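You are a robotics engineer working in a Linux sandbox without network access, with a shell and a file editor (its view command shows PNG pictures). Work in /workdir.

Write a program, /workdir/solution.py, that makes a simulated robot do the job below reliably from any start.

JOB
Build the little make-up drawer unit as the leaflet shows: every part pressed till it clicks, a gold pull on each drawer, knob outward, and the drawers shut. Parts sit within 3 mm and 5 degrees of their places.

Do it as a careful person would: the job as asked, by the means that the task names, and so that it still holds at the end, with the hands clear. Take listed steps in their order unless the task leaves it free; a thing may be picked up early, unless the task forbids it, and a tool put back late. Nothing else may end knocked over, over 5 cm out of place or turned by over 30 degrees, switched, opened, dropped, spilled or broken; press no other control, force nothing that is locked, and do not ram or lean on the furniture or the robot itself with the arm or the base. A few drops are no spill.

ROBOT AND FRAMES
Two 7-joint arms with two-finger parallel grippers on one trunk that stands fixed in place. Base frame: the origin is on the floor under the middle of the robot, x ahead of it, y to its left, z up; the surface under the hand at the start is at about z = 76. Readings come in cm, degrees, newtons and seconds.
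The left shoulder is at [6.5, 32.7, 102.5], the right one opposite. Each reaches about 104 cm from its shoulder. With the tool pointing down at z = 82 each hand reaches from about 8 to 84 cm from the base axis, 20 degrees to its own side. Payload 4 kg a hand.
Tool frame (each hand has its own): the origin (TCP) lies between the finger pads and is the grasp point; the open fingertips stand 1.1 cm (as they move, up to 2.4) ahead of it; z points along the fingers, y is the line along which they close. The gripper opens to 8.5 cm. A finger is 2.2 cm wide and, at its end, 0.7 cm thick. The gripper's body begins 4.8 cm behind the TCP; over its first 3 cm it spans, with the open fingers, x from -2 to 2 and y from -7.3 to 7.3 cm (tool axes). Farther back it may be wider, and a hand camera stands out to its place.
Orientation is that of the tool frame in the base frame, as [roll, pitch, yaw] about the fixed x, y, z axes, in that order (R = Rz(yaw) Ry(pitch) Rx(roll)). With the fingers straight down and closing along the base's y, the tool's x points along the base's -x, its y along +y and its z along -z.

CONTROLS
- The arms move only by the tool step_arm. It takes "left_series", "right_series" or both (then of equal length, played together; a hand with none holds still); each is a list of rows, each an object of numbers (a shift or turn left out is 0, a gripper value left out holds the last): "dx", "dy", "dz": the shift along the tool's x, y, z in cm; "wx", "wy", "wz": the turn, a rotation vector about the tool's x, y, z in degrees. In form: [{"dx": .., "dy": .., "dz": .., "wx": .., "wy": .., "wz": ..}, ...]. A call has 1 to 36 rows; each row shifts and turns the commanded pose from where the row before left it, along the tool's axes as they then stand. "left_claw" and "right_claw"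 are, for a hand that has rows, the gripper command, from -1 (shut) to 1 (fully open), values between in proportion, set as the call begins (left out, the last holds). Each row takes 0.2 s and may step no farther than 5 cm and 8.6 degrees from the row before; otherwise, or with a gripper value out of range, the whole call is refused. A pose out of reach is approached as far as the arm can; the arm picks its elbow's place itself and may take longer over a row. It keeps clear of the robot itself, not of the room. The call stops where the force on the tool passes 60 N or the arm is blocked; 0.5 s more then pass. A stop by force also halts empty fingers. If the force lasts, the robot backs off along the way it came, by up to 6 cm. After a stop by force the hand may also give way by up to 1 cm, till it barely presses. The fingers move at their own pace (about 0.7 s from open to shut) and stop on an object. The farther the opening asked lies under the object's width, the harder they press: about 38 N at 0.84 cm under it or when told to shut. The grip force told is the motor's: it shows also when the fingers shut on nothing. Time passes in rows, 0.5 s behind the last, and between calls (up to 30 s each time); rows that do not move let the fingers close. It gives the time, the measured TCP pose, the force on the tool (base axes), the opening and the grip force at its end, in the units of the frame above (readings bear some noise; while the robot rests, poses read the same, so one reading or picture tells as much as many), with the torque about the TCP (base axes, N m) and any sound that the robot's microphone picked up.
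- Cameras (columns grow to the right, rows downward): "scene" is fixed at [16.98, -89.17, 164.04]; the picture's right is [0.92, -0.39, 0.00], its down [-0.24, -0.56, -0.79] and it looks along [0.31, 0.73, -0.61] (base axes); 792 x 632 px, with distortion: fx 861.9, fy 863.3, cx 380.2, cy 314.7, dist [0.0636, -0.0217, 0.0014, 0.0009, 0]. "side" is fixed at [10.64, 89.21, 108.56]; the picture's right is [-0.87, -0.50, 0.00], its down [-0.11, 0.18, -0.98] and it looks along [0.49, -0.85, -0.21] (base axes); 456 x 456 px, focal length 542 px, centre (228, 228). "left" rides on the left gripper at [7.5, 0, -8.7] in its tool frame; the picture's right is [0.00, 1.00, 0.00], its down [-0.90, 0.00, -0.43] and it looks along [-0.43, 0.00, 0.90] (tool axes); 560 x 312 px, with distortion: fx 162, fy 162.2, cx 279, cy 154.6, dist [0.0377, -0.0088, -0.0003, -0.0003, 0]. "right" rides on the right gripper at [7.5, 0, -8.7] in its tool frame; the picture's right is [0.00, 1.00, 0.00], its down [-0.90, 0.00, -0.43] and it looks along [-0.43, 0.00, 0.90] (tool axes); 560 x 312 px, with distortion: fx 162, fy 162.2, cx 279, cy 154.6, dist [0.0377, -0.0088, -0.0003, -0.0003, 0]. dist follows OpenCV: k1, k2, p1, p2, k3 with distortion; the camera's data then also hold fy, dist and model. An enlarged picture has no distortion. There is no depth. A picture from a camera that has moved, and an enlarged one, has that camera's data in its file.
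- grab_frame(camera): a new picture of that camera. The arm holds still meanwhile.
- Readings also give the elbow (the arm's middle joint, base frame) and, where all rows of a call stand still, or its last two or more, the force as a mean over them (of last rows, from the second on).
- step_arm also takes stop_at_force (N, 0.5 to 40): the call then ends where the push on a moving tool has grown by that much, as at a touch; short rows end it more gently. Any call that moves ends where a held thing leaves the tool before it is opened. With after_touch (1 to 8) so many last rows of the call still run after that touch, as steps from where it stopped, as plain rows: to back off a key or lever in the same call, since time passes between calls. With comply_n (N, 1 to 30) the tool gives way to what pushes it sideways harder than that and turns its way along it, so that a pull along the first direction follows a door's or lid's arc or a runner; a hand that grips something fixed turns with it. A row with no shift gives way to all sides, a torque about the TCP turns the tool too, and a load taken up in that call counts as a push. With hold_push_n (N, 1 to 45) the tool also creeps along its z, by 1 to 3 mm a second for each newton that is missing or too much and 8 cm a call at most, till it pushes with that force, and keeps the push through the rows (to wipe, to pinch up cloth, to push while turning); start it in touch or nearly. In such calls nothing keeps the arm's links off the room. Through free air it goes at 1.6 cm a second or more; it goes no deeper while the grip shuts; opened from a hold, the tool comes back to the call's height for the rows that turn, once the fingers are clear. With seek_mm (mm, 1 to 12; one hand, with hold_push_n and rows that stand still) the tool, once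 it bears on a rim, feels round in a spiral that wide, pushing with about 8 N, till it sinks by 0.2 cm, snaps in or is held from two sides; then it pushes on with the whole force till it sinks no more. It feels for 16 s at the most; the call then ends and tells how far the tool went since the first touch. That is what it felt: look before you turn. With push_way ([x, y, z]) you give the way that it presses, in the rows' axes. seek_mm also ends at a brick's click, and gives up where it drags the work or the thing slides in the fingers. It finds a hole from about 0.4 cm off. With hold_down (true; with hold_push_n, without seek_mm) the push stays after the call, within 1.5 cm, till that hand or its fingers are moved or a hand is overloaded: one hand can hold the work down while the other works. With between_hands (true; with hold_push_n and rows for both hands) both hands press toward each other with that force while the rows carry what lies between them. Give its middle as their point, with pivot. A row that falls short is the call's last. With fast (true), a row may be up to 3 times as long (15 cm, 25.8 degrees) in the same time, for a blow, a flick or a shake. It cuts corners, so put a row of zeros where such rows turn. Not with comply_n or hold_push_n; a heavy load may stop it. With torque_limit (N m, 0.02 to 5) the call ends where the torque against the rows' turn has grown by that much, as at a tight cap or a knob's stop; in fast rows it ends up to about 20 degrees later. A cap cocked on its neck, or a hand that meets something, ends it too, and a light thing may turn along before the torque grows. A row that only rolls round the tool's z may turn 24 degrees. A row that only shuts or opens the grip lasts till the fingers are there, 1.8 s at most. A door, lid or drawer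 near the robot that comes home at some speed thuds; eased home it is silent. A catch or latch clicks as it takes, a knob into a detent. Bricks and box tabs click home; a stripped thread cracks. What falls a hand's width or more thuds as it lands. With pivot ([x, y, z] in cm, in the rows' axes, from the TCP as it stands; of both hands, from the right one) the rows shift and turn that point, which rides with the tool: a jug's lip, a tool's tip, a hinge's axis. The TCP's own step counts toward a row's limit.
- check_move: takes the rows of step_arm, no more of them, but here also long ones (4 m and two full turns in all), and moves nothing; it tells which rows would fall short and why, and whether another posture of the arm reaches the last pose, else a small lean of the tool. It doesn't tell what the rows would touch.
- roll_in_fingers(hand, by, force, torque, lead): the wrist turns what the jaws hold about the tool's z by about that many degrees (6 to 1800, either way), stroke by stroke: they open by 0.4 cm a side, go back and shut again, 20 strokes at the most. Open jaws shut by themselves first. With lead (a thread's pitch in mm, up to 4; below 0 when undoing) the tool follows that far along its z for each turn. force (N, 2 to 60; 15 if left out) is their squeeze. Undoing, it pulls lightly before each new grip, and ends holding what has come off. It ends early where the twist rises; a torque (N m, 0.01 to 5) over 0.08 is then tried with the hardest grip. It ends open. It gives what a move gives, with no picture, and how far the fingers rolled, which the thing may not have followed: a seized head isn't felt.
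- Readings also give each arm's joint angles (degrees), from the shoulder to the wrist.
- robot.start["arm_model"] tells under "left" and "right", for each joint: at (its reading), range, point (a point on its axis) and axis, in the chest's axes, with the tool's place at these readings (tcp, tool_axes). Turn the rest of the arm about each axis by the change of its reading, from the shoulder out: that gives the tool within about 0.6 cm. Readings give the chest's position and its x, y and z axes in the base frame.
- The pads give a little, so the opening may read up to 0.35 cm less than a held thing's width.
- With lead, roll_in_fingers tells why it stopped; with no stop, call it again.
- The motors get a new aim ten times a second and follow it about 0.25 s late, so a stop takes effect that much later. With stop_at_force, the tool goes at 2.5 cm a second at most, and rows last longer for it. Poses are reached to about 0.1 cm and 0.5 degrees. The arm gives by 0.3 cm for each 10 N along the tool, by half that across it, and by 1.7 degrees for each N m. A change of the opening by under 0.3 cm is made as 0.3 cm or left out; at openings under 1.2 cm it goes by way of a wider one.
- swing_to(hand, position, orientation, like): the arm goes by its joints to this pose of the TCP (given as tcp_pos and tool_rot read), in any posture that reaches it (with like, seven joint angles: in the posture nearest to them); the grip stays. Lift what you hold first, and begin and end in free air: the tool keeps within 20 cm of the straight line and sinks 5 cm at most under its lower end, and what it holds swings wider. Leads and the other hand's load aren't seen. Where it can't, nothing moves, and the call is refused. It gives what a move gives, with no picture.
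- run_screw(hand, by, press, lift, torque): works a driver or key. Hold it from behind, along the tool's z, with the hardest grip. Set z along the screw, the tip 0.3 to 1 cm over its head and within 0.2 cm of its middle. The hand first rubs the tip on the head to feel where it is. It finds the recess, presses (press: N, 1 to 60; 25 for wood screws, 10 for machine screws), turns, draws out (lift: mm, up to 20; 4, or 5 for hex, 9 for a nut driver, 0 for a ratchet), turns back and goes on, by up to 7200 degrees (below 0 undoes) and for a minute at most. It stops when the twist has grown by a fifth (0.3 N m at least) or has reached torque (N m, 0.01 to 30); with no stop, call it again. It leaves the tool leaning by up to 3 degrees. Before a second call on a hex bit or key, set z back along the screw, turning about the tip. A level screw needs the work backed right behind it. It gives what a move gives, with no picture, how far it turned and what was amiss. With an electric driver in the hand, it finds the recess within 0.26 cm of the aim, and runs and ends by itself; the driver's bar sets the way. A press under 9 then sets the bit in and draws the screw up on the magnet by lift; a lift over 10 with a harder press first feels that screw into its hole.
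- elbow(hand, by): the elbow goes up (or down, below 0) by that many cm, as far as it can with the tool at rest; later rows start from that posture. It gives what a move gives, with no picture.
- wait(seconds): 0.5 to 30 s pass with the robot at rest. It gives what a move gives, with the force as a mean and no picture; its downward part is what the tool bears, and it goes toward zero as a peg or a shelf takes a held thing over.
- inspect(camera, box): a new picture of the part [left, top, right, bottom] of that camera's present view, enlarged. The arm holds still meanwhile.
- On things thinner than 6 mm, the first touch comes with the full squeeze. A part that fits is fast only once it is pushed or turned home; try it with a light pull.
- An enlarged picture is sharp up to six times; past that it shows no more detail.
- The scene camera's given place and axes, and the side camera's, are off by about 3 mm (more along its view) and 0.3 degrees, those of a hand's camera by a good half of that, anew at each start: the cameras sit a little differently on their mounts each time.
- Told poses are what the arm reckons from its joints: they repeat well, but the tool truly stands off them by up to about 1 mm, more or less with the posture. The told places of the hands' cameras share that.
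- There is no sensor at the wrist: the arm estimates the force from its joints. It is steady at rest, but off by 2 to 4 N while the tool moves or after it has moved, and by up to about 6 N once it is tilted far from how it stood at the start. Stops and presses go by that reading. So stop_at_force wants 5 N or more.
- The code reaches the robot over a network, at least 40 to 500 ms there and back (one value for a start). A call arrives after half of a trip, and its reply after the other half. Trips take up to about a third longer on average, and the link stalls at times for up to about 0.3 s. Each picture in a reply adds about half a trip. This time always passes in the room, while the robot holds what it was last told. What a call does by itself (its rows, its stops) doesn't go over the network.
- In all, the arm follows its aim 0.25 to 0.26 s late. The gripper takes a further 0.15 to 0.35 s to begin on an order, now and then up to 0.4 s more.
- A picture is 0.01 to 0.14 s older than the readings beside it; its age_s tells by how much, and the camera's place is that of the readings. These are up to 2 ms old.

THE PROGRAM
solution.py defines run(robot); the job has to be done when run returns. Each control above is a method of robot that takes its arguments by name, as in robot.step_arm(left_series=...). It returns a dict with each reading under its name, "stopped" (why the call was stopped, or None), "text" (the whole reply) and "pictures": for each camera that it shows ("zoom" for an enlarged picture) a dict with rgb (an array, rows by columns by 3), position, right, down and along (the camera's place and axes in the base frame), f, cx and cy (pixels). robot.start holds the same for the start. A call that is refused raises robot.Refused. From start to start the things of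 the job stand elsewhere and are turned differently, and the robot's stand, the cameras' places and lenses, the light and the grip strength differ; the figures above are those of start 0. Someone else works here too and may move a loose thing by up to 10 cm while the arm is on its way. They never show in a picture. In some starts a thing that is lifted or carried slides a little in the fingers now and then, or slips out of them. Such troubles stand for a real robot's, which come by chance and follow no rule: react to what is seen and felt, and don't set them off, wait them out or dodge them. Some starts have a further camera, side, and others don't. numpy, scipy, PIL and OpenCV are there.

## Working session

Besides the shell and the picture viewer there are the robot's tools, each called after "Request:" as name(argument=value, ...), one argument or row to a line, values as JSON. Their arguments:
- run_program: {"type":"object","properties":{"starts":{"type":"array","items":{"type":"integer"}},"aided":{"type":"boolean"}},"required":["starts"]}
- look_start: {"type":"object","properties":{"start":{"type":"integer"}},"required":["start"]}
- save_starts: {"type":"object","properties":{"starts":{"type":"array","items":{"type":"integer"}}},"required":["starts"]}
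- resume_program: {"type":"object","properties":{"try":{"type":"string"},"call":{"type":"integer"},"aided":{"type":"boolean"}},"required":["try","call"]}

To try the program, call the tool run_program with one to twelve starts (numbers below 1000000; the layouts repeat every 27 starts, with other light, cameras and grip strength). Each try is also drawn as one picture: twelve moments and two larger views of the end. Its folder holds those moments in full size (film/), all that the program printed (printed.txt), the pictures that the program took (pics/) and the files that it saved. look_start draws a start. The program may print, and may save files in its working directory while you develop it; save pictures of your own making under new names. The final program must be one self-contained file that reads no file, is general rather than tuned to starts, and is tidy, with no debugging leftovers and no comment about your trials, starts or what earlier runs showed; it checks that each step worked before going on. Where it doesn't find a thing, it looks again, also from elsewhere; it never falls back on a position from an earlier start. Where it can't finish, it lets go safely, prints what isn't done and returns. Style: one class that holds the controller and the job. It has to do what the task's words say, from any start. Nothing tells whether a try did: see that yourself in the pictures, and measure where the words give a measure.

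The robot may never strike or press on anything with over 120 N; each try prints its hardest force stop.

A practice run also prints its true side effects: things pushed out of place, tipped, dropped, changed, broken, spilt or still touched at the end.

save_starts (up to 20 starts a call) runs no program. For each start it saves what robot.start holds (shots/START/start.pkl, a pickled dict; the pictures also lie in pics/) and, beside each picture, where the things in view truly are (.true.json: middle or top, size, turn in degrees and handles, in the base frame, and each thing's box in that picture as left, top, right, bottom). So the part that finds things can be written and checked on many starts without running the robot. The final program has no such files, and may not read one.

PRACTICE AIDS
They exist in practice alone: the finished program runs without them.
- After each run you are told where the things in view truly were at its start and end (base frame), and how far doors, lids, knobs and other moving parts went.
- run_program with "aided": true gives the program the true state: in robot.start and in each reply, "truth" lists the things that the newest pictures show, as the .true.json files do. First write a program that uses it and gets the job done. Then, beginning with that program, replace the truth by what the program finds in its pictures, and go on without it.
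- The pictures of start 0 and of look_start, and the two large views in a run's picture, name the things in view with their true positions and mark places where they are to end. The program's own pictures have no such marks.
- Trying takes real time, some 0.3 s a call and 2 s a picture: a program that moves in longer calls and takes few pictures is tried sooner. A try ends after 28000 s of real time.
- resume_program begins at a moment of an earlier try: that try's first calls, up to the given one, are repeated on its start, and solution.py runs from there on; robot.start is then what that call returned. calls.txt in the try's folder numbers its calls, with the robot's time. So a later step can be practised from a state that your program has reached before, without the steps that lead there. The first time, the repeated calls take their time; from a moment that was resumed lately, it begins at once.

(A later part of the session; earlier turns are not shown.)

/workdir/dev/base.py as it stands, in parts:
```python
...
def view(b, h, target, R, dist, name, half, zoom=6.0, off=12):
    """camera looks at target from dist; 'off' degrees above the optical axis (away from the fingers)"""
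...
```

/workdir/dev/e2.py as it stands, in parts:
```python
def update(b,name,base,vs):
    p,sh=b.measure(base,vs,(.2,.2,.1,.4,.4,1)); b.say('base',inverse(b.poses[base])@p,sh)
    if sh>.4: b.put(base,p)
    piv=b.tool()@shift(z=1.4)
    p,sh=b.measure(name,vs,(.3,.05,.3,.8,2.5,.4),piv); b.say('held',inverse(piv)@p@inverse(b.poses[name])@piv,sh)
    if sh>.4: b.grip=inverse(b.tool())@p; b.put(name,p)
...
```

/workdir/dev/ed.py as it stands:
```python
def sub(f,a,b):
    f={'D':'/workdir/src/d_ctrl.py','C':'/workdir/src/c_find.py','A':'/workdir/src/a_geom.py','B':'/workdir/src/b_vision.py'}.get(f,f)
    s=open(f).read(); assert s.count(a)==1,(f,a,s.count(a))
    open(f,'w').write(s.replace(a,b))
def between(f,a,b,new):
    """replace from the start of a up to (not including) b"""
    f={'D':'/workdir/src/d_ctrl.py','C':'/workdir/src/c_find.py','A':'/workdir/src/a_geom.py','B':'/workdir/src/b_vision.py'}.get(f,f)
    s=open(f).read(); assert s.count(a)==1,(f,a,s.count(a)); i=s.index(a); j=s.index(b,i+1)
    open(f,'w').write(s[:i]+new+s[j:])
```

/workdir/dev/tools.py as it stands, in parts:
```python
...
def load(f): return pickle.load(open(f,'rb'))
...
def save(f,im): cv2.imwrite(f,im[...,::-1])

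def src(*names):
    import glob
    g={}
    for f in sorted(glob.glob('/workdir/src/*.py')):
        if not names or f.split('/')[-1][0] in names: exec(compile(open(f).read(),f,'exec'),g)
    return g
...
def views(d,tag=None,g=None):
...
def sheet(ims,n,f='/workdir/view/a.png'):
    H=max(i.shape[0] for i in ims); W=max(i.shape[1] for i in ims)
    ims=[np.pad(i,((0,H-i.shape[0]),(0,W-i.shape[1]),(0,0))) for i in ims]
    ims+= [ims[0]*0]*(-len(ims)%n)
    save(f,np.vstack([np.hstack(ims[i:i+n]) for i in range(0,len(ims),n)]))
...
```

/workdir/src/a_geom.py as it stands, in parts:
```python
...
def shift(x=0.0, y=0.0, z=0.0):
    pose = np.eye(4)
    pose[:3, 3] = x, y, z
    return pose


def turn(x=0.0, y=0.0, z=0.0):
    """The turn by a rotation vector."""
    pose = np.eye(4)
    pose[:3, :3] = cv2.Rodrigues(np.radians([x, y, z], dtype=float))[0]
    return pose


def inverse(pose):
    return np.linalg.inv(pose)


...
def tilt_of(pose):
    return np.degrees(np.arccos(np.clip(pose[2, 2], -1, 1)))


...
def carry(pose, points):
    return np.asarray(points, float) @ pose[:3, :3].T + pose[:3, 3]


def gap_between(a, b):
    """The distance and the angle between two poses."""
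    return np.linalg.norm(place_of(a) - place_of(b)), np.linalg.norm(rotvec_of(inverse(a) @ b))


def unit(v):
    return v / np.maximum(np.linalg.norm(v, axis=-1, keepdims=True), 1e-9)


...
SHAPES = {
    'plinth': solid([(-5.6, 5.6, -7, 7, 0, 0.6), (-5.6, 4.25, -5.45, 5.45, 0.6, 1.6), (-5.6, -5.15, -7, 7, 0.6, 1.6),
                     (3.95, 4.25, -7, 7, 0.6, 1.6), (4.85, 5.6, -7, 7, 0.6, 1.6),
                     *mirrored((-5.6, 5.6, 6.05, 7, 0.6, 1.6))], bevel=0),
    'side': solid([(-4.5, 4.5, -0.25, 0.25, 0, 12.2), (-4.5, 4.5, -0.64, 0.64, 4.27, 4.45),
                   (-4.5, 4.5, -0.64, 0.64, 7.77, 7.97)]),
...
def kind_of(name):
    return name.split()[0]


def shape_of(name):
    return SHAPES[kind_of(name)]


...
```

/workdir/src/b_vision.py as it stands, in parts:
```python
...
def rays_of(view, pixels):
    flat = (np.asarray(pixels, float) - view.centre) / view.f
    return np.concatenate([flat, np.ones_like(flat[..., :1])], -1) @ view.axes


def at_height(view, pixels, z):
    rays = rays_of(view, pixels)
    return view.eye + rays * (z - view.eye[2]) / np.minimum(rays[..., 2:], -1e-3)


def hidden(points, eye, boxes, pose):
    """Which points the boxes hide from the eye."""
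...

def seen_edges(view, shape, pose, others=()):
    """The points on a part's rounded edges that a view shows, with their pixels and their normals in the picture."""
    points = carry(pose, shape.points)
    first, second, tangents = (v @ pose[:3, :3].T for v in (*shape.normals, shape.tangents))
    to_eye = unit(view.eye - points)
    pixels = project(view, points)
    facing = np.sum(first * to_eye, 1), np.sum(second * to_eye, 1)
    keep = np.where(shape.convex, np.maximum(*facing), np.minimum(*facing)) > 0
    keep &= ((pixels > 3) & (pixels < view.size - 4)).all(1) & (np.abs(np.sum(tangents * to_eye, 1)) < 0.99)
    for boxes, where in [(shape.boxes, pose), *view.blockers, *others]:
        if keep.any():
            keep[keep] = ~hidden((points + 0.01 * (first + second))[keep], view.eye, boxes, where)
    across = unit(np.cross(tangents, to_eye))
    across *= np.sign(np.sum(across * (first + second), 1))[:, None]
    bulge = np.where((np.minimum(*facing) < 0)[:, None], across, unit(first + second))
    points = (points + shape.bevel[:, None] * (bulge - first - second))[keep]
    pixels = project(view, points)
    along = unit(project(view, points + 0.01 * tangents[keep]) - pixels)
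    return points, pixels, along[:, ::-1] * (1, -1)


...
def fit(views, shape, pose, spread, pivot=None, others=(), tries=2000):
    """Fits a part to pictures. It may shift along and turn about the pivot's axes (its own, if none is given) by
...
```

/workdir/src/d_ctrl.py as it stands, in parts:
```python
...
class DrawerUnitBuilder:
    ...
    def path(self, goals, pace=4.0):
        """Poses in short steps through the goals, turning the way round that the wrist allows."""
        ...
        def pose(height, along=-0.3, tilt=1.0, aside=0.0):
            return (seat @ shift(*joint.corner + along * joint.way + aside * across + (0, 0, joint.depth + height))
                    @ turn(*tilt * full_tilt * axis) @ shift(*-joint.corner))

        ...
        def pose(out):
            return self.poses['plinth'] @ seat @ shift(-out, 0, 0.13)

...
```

View /workdir/view/a.png

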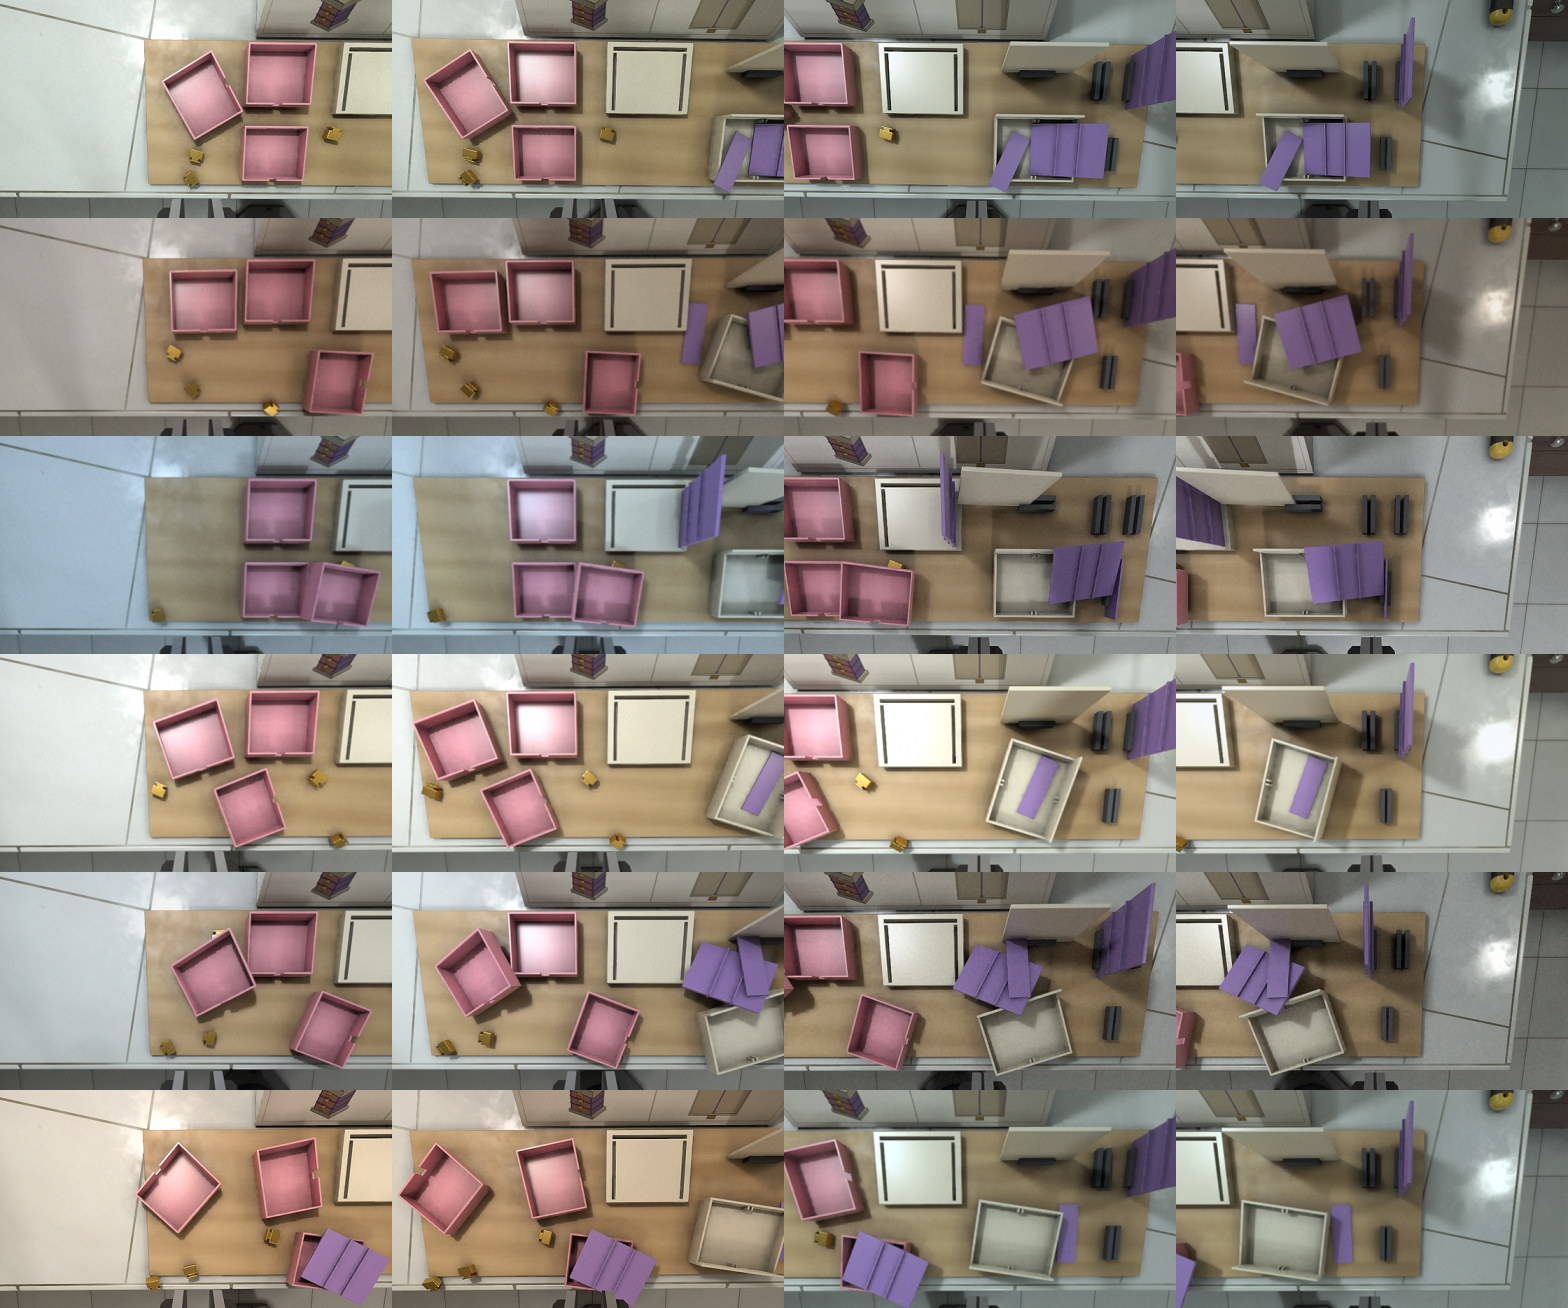

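```bash
cd /workdir && cat > /tmp/p.py <<'E'
import sys; sys.path.insert(0,'/workdir/dev')
from tools import *
import glob
g=src('a','b','c'); globals().update({k:g[k] for k in ('rays_of','carry','inverse','shape_of','kind_of')})
def depth(eye,rays,boxes,pose):
    start=carry(inverse(pose),eye); way=rays@pose[:3,:3]; way[np.abs(way)<1e-9]=1e-9
    hits=(boxes[None]-start[None,None,:,None])/way[:,None,:,None]
    enter,leave=hits.min(-1).max(-1),hits.max(-1).min(-1)
    return np.where((enter<leave)&(enter>0),enter,np.inf).min(1)
S={}
for d in sorted(glob.glob('runs/019_start*'))+sorted(glob.glob('runs/017_start*')):
    n=0
    for f in sorted(glob.glob(d+'/v*.pkl')):
        v=load(f)
        if not(v['tag']=='bottom drawer' and v['eye'][2]>112): continue
        n+=1
        if n>4: break
        w=g['view_of'](dict(rgb=v['rgb'],position=v['eye'],right=v['axes'][0],down=v['axes'][1],along=v['axes'][2],f=v['f'],cx=v['centre'][0],cy=v['centre'][1]))
        px=np.stack(np.meshgrid(np.arange(2,560,4),np.arange(2,312,4)),-1).reshape(-1,2)
        rays=rays_of(w,px); names=list(v['poses'])
        D=np.array([depth(w.eye,rays,shape_of(n_).boxes,v['poses'][n_]) for n_ in names])
        lab=np.array([kind_of(x) for x in names])[D.argmin(0)]; lab[~np.isfinite(D.min(0))]='none'
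        t=w.tones[px[:,1],px[:,0]]; wood=np.median(t[lab=='board'],0)
        for k in set(lab): S.setdefault(k,[]).append(t[lab==k]-wood)
im=np.zeros((600,600,3),np.uint8)
cols=dict(side=(160,80,255),divider=(120,60,255),drawer=(255,120,160),tray=(255,255,200),back=(200,255,200),board=(200,140,40),table=(120,200,255),rack=(90,90,90),pull=(255,255,0))
for k in S:
    a=np.vstack(S[k]); print(k,len(a),'p10',np.percentile(a,10,0).round(2),'p50',np.median(a,0).round(2),'p90',np.percentile(a,90,0).round(2))
pts=[]
for k in cols:
    a=np.vstack(S[k]); a=a[np.random.permutation(len(a))[:4000]]
    pts+=[(p,cols[k]) for p in a]
for i in np.random.permutation(len(pts)):
    p,c=pts[i]; x,y=int(200+p[1]*350),int(100-p[2]*350)
    if 0<=x<599 and 0<=y<599: im[y:y+2,x:x+2]=c
save('view/a.png',im)
E
python3 /tmp/p.py
```

```text
table 341776 p10 [-0.23 -0.2  -0.28] p50 [ 0.25 -0.18 -0.26] p90 [ 0.41 -0.16 -0.24]
back 21161 p10 [-0.46 -0.13 -0.21] p50 [-0.1  -0.1  -0.18] p90 [ 0.26 -0.06 -0.16]
drawer 87703 p10 [-0.49  0.05 -0.23] p50 [ 0.06  0.24 -0.18] p90 [ 0.36  0.39 -0.12]
rack 14945 p10 [-1.17 -0.2  -0.32] p50 [-0.55 -0.17 -0.29] p90 [-0.3  -0.04 -0.08]
plinth 28479 p10 [-0.47 -0.14 -0.22] p50 [-0.11 -0.11 -0.19] p90 [ 0.32 -0.06 -0.13]
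leaflet 63980 p10 [-0.43 -0.15 -0.23] p50 [-0.01 -0.11 -0.19] p90 [ 0.26 -0.06 -0.12]
pull 4188 p10 [-0.64 -0.01  0.1 ] p50 [-0.36  0.07  0.35] p90 [0.01 0.19 0.49]
tray 47229 p10 [-0.21 -0.14 -0.19] p50 [ 0.19 -0.13 -0.17] p90 [ 0.4  -0.1  -0.12]
board 267749 p10 [-0.33 -0.02 -0.05] p50 [0. 0. 0.] p90 [0.17 0.02 0.03]
side 38039 p10 [-0.51 -0.01 -0.49] p50 [-0.29  0.05 -0.44] p90 [-0.    0.09 -0.36]
divider 2031 p10 [-0.53 -0.01 -0.47] p50 [-0.33  0.04 -0.44] p90 [-0.02  0.07 -0.31]
```

View /workdir/view/a.png

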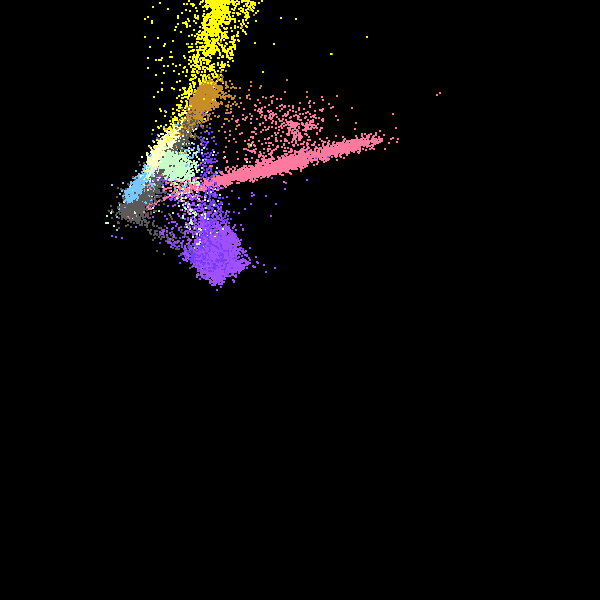

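```bash
cd /workdir && cat > /tmp/p.py <<'E'
import sys; sys.path.insert(0,'/workdir/dev')
from ed import *
between('B','def at_height(','def seen_edges(','''def entries(starts, ways, boxes):
    """How far along its way each ray enters the first of the boxes; infinite if it misses them all."""
    ways = np.where(np.abs(ways) < 1e-9, 1e-9, ways)[..., None, :]
    low, high = ((boxes[..., end] - starts[..., None, :]) / ways for end in (0, 1))
    enter, leave = np.minimum(low, high).max(-1), np.maximum(low, high).min(-1)
    return np.where((enter < leave) & (leave > 0), enter, np.inf).min(-1)


def depths(starts, ways, boxes, pose):
    return entries(carry(inverse(pose), starts), ways @ pose[:3, :3], boxes)


''')
sub('B','''            keep[keep] = ~hidden((points + 0.01 * (first + second))[keep], view.eye, boxes, where)
''','''            starts = (points + 0.01 * (first + second))[keep]
            keep[keep] = depths(starts, view.eye - starts, boxes, where) >= 1
''')
open('/workdir/src/c_find.py','a').write('''

# ---------------------------------------------------------------- finding fallen parts

# Redness and yellowness, less those of the board's wood.
PAINTS = {'wood': (0, 0), 'grey': (-0.18, -0.27), 'cream': (-0.11, -0.17), 'pink': (0.12, -0.2), 'purple': (0.05, -0.44)}
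PAINTED = {'side': 'purple', 'divider': 'purple', 'drawer': 'pink', 'tray': 'cream', 'back': 'cream', 'plinth': 'cream'}


def paint_rays(view, paint, poses):
    """Rays through a view: their eyes, ways, and depths to the known things; and their votes, which are
    1 where they show the paint and no known thing accounts for it, and -1 where they show another."""
    pixels = np.dstack(np.meshgrid(*(np.arange(1, size, 3) for size in view.size))).reshape(-1, 2)
    ways = unit(np.column_stack([(pixels - view.centre) / view.f, np.ones(len(pixels))]) @ view.axes)
    table = np.array([depths(view.eye, ways, shape_of(name).boxes, pose) for name, pose in poses.items()])
    kinds = np.array([kind_of(name) for name in poses])[table.argmin(0)]
    tints = view.tones[pixels[:, 1], pixels[:, 0], 1:]
    tints = tints - np.median(tints[kinds == 'board'], 0)
    shown = np.linalg.norm(tints[:, None] - list(PAINTS.values()), axis=-1).argmin(1) == list(PAINTS).index(paint)
    accounted = np.isin(kinds, ['leaflet', *(kind for kind in PAINTED if PAINTED[kind] == paint)])
    keep = np.isfinite(table.min(0))
    for blocker in view.blockers:
        keep &= np.isinf(depths(view.eye, ways, *blocker))
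    return [a[keep] for a in (view.eye + 0 * ways, ways, table.min(0), np.where(shown, ~accounted, -1))]


def find_painted(views, kind, poses):
    """The pose in which a part's bounds best cover the largest patch of its paint that is not accounted for."""
    bounds, z, draw = SHAPES[kind].bounds, poses['board'][2, 3], np.random.default_rng(0)
    eyes, ways, limits, votes = map(np.concatenate, zip(*(paint_rays(view, PAINTED[kind], poses) for view in views)))
    spots = eyes + ways * (z + 2 - eyes[:, 2:]) / ways[:, 2:]
    patches = spots[votes > 0]
    if len(patches) < 50:
        return None
    sample, radius = draw.choice(patches, 500), np.linalg.norm(np.ptp(bounds, axis=1)) / 2
    middle = sample[(np.linalg.norm(sample[:, None] - sample, axis=-1) < radius / 2).sum(1).argmax()]
    near = draw.permutation(np.flatnonzero((np.linalg.norm(spots - middle, axis=1) < radius + 6) & (votes != 0)))
    places = middle + draw.uniform((-3, -3, -2), (3, 3, 4), (1200, 3))
    turns = Rotation.random(1200, random_state=0)
    for step in np.geomspace(1.5, 0.08, 16):
        some, axes = near[:int(250 / step ** 0.8) + 400], turns.as_matrix()
        starts = eyes[some] @ axes - places[:, None] @ axes + bounds.mean(1)
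        scores = (entries(starts, ways[some] @ axes, bounds[None]) < limits[some]) @ votes[some]
        parents = np.argsort(-scores)[np.arange(300) % int(3 + 30 * step)]
        change = draw.normal(0, step, (300, 6)) * (np.arange(300) > 30 * step + 3)[:, None]
        places, turns = places[parents] + change[:, :3], Rotation.from_rotvec(0.2 * change[:, 3:]) * turns[parents]
    return shift(*places[0]) @ turn(*turns[0].as_rotvec(degrees=True)) @ shift(*-bounds.mean(1))
''')
E
python3 /tmp/p.py && cat > dev/fall.py <<'E'
import sys,time; sys.path.insert(0,'/workdir/dev')
from tools import *
g=src('a','b','c'); globals().update({k:v for k,v in g.items() if not k.startswith('__') and k not in('project',)})
ims=[]
for s in map(int,sys.argv[1:]):
    vs=views(f'runs/018_start{s}','fallen',g); poses=dict(vs[-1].poses)
    lost=[n for n in ('drawer 1','drawer 2','drawer 3','side 1','side 2','back','divider') if n not in poses]
    T={(t['name'],tuple(t['centre'])):t for v in vs for t in v.truth}.values()
    items=[]
    for n in lost:
        t0=time.process_time(); p=find_painted(vs,kind_of(n),poses); dt=time.process_time()-t0
        if p is None: print(s,n,'none'); continue
        c=carry(p,shape_of(n).bounds.mean(1))
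        t=min((t for t in T if kind_of(n) in t['name'] and 'pull' not in t['name'] and 'kit' not in t['name']),key=lambda t:np.linalg.norm(c-t['centre']),default=None)
        print(s,n,'%.1fs'%dt,c.round(1),'tilt %.0f'%tilt_of(p),'| true',t and (t['centre'],t['tilt']),t and (c-t['centre']).round(1))
        poses[n]=p; items.append((shape_of(n),p,(0,255,0)))
    vs=sorted(vs,key=lambda v:-v.eye[1])
    ims+=[draw(g,v,items,k=1) for v in (vs[1],vs[2])]
sheet(ims,4)
E
python3 dev/fall.py 27 28 29 30 31 32 33 34 35 36
```

```text
27 drawer 2 1.8s [64.3 38.4 78.5] tilt 4 | true ([64.4, 38.0, 78.4], 0) [-0.1  0.4  0.1]
27 side 1 1.7s [ 56.3 -16.9  79.7] tilt 74 | true ([56.0, -16.9, 80.0], 104) [ 0.3  0.  -0.3]
27 divider 1.7s [54.1 -7.1 79.4] tilt 92 | true ([54.0, -7.2, 79.7], 87) [ 0.1  0.1 -0.3]
28 drawer 2 1.7s [66.4 32.6 78.6] tilt 177 | true ([66.4, 32.6, 78.4], 0) [-0.  -0.   0.2]
28 side 1 1.8s [ 61.6 -19.6  80.5] tilt 84 | true ([61.6, -19.5, 80.7], 90) [ 0.  -0.1 -0.2]
28 divider 1.8s [61.4 -5.8 77.4] tilt 89 | true ([61.5, -6.0, 77.0], 90) [-0.1  0.2  0.4]
29 drawer 1 1.7s [59.4 -0.1 80.6] tilt 171 | true ([59.3, -0.1, 80.5], 10) [0.1 0.  0.1]
29 side 1 1.8s [ 63.1 -34.2  81.3] tilt 104 | true ([63.0, -34.1, 81.4], 76) [ 0.1 -0.1 -0.1]
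29 back 1.8s [ 74.6 -20.3  83.6] tilt 174 | true ([74.4, -20.0, 83.8], 8) [ 0.2 -0.3 -0.2]
29 divider 1.9s [ 60.5 -40.4  78.4] tilt 163 | true ([60.3, -40.5, 78.6], 0) [ 0.2  0.1 -0.2]
30 drawer 1 1.6s [70.9 24.7 78.1] tilt 174 | true ([70.5, 24.5, 78.4], 0) [ 0.4  0.2 -0.3]
30 side 1 1.9s [ 61.9 -30.2  76.3] tilt 122 | true ([72.7, -42.9, 83.0], 1) [-10.8  12.7  -6.7]
30 divider 1.9s [ 63.4 -26.4  79.1] tilt 40 | true ([63.4, -27.0, 78.4], 90) [0.  0.6 0.7]
31 drawer 2 1.6s [57.9 26.4 79.6] tilt 161 | true ([58.0, 26.4, 79.9], 17) [-0.1  0.  -0.3]
31 side 1 1.8s [ 57.9 -14.6  79.9] tilt 70 | true ([57.8, -14.6, 80.2], 74) [ 0.1  0.  -0.3]
31 side 2 1.8s [ 62.8 -32.4  81.9] tilt 1 | true ([62.7, -32.3, 83.0], 2) [ 0.1 -0.1 -1.1]
31 divider 1.8s [ 59.5 -18.1  80.7] tilt 93 | true ([59.4, -17.9, 80.8], 92) [ 0.1 -0.2 -0.1]
32 drawer 1 1.8s [68.8 32.  78.2] tilt 175 | true ([68.9, 32.0, 78.4], 0) [-0.1 -0.  -0.2]
32 side 1 1.9s [55.9  4.  80.6] tilt 90 | true ([55.9, 3.9, 80.5], 90) [0.  0.1 0.1]
32 divider 1.8s [ 61.7 -27.8  77. ] tilt 97 | true ([61.8, -27.8, 77.0], 90) [-0.1  0.   0. ]
33 drawer 1 1.8s [48.1 36.2 78. ] tilt 4 | true ([48.0, 36.2, 78.4], 0) [ 0.1 -0.  -0.4]
33 side 2 1.7s [47.1 -9.9 74.5] tilt 55 | true ([61.8, 3.8, 83.6], 0) [-14.7 -13.7  -9.1]
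33 divider 1.8s [48.1 -6.2 77.1] tilt 79 | true ([48.0, -6.1, 77.0], 90) [ 0.1 -0.1  0.1]
34 drawer 1 1.8s [56.6 15.4 81.3] tilt 173 | true ([56.4, 15.4, 81.4], 0) [ 0.2  0.  -0.1]
34 side 1 1.7s [56.5 -6.8 78.8] tilt 83 | true ([56.4, -6.7, 79.0], 88) [ 0.1 -0.1 -0.2]
34 divider 1.8s [53.9 -6.8 79. ] tilt 84 | true ([54.3, -9.2, 79.0], 80) [-0.4  2.4  0. ]
35 drawer 1 1.8s [49.4  7.7 80.8] tilt 17 | true ([49.3, 7.9, 80.4], 19) [ 0.1 -0.2  0.4]
35 back 1.8s [ 63.5 -16.1  78.4] tilt 90 | true ([63.4, -16.1, 78.3], 90) [ 0.1 -0.   0.1]
35 divider 1.7s [47.9 -8.7 77.2] tilt 92 | true ([47.8, -8.9, 77.0], 90) [0.1 0.2 0.2]
36 drawer 1 1.8s [70.1 19.  80.3] tilt 156 | true ([70.2, 18.9, 80.4], 20) [-0.1  0.1 -0.1]
36 side 1 1.7s [ 67.4 -13.1  79.2] tilt 85 | true ([68.5, -16.8, 78.4], 82) [-1.1  3.7  0.8]
36 divider 1.8s [ 68.5 -20.9  78.6] tilt 74 | true ([66.6, -8.3, 78.5], 91) [  1.9 -12.6   0.1]
```

View /workdir/view/a.png

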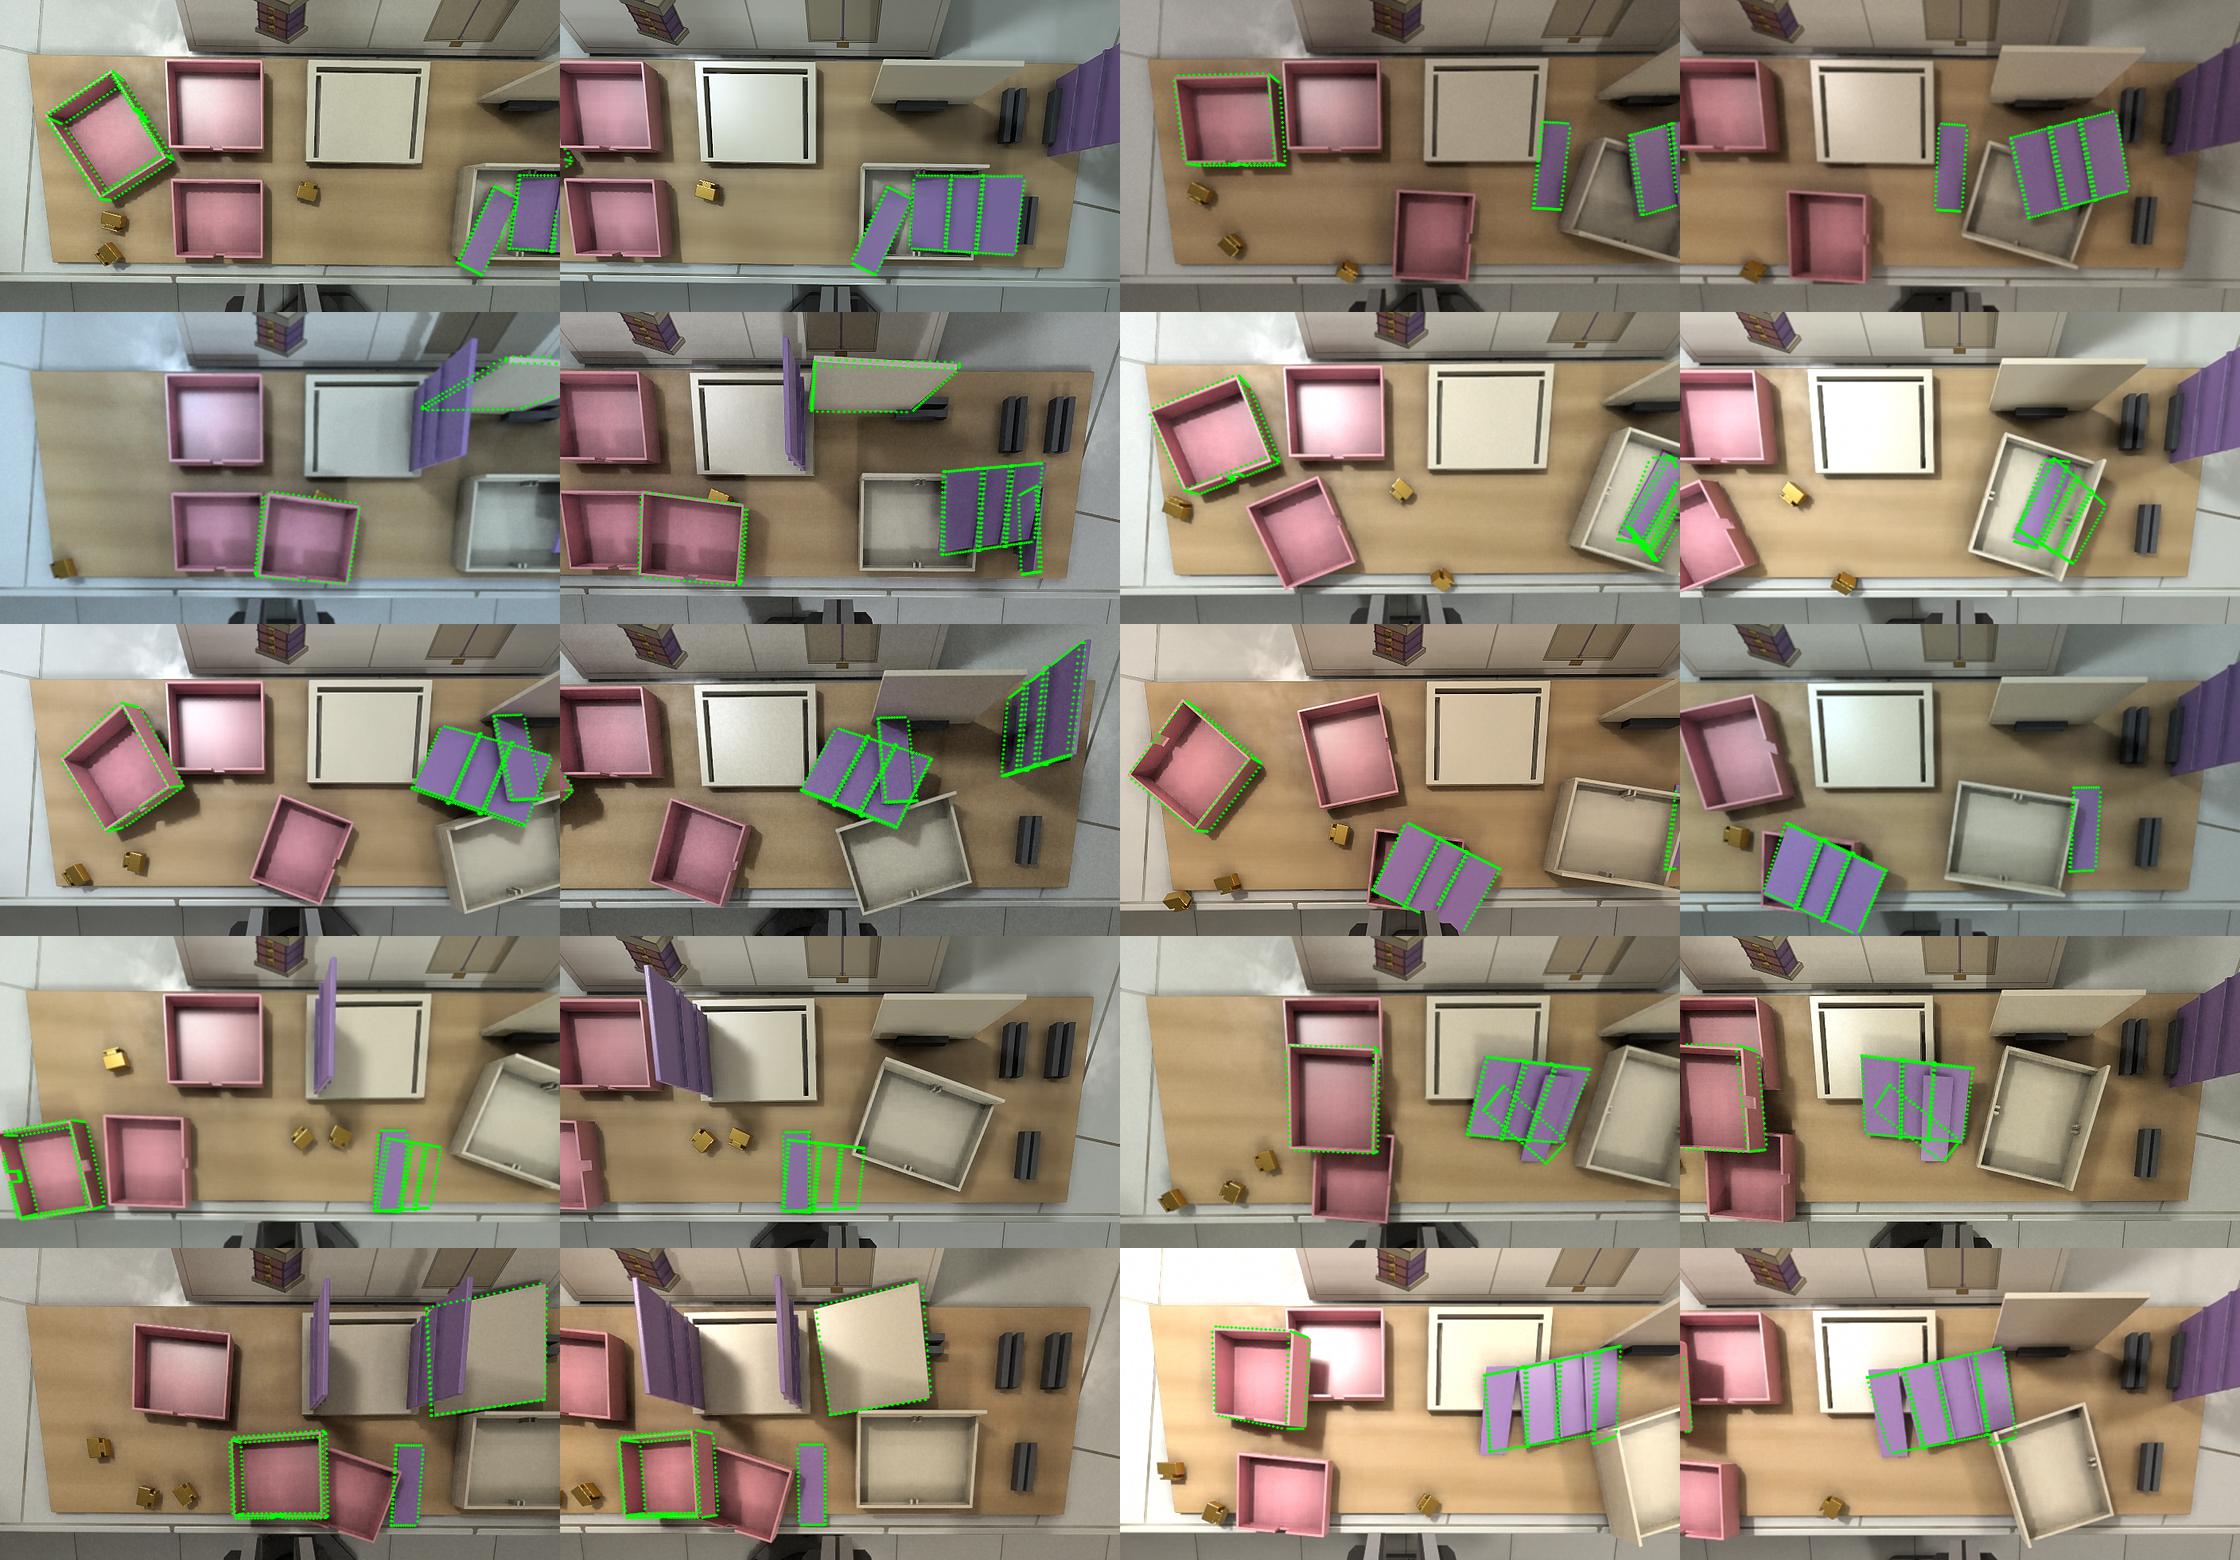

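```bash
cd /workdir && cat > /tmp/p.py <<'E'
import sys,time; sys.path.insert(0,'/workdir/dev')
from tools import *
import glob
g=src('a','b','c'); globals().update({k:v for k,v in g.items() if not k.startswith('__') and k not in('project',)})
R={}
for d in sorted(glob.glob('runs/019_start*')):
    vs=[]
    for f in sorted(glob.glob(d+'/v*.pkl'))[:30]:
        v=load(f)
        if v['tag']=='left side panel' and v['eye'][2]>112 and 'board' in v['poses']:
            w=g['view_of'](dict(rgb=v['rgb'],position=v['eye'],right=v['axes'][0],down=v['axes'][1],along=v['axes'][2],f=v['f'],cx=v['centre'][0],cy=v['centre'][1])); w.blockers=v['blockers']; vs.append(w)
        if 'side 1' in v['poses']: poses=v['poses'] if len(v['poses'])>=len(R.get(d,{})) and not v['load'] and not v['bases'] else poses; R[d]=poses
    vs=vs[:4]; out=[]
    for n in ('side 1','side 2','back','divider'):
        if n not in poses: continue
        oth=[(shape_of(m).boxes,p) for m,p in poses.items() if m not in (n,'board','table','leaflet')]
        t=time.process_time()
        a=fit(vs,shape_of(n),poses[n],(0.2,0.2,0.1,2,2,1),None,oth,500); b=fit(vs,shape_of(n),poses[n]@shift(2,2.5,0)@turn(x=20),(0.2,0.2,0.1,2,2,1),None,oth,500)
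        out.append('%.2f/%.2f (%.2f %.1f)'%(a[1],b[1],*gap_between(a[0],poses[n])))
    print(d[-7:],len(vs),' | '.join(out),'%.2f'%(time.process_time()-t))
E
python3 /tmp/p.py
```

```text
_start0 4 0.73/0.13 (0.21 1.5) | 0.69/0.21 (0.20 1.6) | 0.81/0.14 (0.19 1.6) | 0.92/0.19 (0.12 0.7) 0.10
_start1 4 0.67/0.16 (0.24 2.0) | 0.71/0.18 (0.10 1.6) | 0.66/0.16 (0.21 1.4) | 0.95/0.29 (0.10 1.0) 0.09
start10 4 0.64/0.21 (0.16 1.9) | 0.60/0.22 (0.10 1.6) | 0.82/0.16 (0.25 1.6) | 0.92/0.34 (0.08 0.7) 0.10
start12 4 0.74/0.18 (0.29 1.4) | 0.64/0.17 (0.20 1.6) | 0.70/0.16 (0.07 2.1) | 0.90/0.26 (0.19 1.6) 0.09
start13 4 0.70/0.21 (0.22 2.2) | 0.68/0.23 (0.12 1.7) | 0.84/0.16 (0.19 1.5) | 0.97/0.21 (0.06 0.8) 0.10
start15 4 0.74/0.23 (0.18 1.7) | 0.72/0.18 (0.15 1.3) | 0.83/0.17 (0.24 1.5) | 0.90/0.28 (0.08 0.8) 0.08
start16 4 0.67/0.16 (0.34 1.3) | 0.66/0.15 (0.27 1.4) | 0.77/0.13 (0.35 1.4) | 0.84/0.19 (0.18 0.4) 0.09
start24 4 0.67/0.16 (0.28 1.6) | 0.65/0.19 (0.20 1.7) | 0.78/0.13 (0.30 1.6) | 0.93/0.32 (0.11 0.8) 0.08
_start5 4 0.72/0.17 (0.19 1.6) | 0.72/0.18 (0.12 1.2) | 0.80/0.15 (0.19 1.5) | 0.94/0.35 (0.07 0.5) 0.09
_start6 4 0.72/0.19 (0.21 1.7) | 0.69/0.22 (0.13 1.3) | 0.71/0.16 (0.19 1.7) | 0.93/0.27 (0.13 0.4) 0.11
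_start8 4 0.72/0.16 (0.17 1.7) | 0.64/0.19 (0.19 1.5) | 0.76/0.16 (0.18 1.4) | 0.93/0.26 (0.09 0.6) 0.09
_start9 4 0.69/0.13 (0.29 1.9) | 0.72/0.19 (0.20 1.6) | 0.81/0.16 (0.17 1.4) | 0.95/0.24 (0.14 0.8) 0.10
```

```bash
cd /workdir && cat > /tmp/p.py <<'E'
import sys,time; sys.path.insert(0,'/workdir/dev')
from tools import *
import glob
g=src('a','b','c'); globals().update({k:v for k,v in g.items() if not k.startswith('__') and k not in('project',)})
R={}
for d in sorted(glob.glob('runs/019_start*'))+sorted(glob.glob('runs/017_start*')):
    vs=[]
    for f in sorted(glob.glob(d+'/v*.pkl')):
        v=load(f)
        if v['eye'][2]>112 and v['load'] is None and 'plinth' in v['poses'] and abs(v['axes'][0][1])>.95 and v['f']<400:
            w=g['view_of'](dict(rgb=v['rgb'],position=v['eye'],right=v['axes'][0],down=v['axes'][1],along=v['axes'][2],f=v['f'],cx=v['centre'][0],cy=v['centre'][1])); w.blockers=v['blockers']; w.truth=v['truth']; vs.append(w)
        else: vs=[]
        if len(vs)==4:
            poses=v['poses']; T=[t for w in vs for t in w.truth]
            for n in poses:
                k=kind_of(n)
                if k in ('drawer','tray','divider','back') and n not in v['bases']:
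                    oth=[(shape_of(m).boxes,p) for m,p in poses.items() if m not in (n,'board','table','leaflet')]
                    a=fit(vs,shape_of(n),poses[n],(0.2,0.2,0.1,1.5,1.5,1.5),None,oth,500)
                    c=carry(poses[n],shape_of(n).bounds.mean(1))
                    e=min([np.linalg.norm(c-t['centre']) for t in T if k in t['name'] and 'pull' not in t['name']] or [99])
                    R.setdefault((k,e>0.6),[]).append((round(float(a[1]),2),round(float(e),1)))
            vs=[]
for k in R: print(k,len(R[k]),sorted(R[k])[:10] if not k[1] else sorted(R[k])[-10:])
E
python3 /tmp/p.py
```

```text
('divider', np.False_) 126 [(0.82, 0.3), (0.86, 0.2), (0.86, 0.2), (0.86, 0.3), (0.87, 0.1), (0.87, 0.2), (0.87, 0.2), (0.87, 0.3), (0.87, 0.3), (0.87, 0.3)]
('drawer', np.False_) 203 [(0.66, 0.0), (0.66, 0.3), (0.66, 0.3), (0.67, 0.2), (0.67, 0.2), (0.67, 0.2), (0.67, 0.2), (0.67, 0.2), (0.68, 0.1), (0.68, 0.2)]
('tray', np.False_) 124 [(0.54, 0.2), (0.55, 0.2), (0.6, 0.2), (0.62, 0.1), (0.63, 0.1), (0.63, 0.2), (0.63, 0.2), (0.63, 0.2), (0.63, 0.2), (0.64, 0.1)]
('back', np.False_) 16 [(0.71, 0.2), (0.74, 0.2), (0.75, 0.2), (0.76, 0.2), (0.77, 0.2), (0.77, 0.2), (0.79, 0.2), (0.79, 0.2), (0.8, 0.2), (0.82, 0.2)]
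('drawer', np.True_) 1 [(0.66, 0.9)]
```

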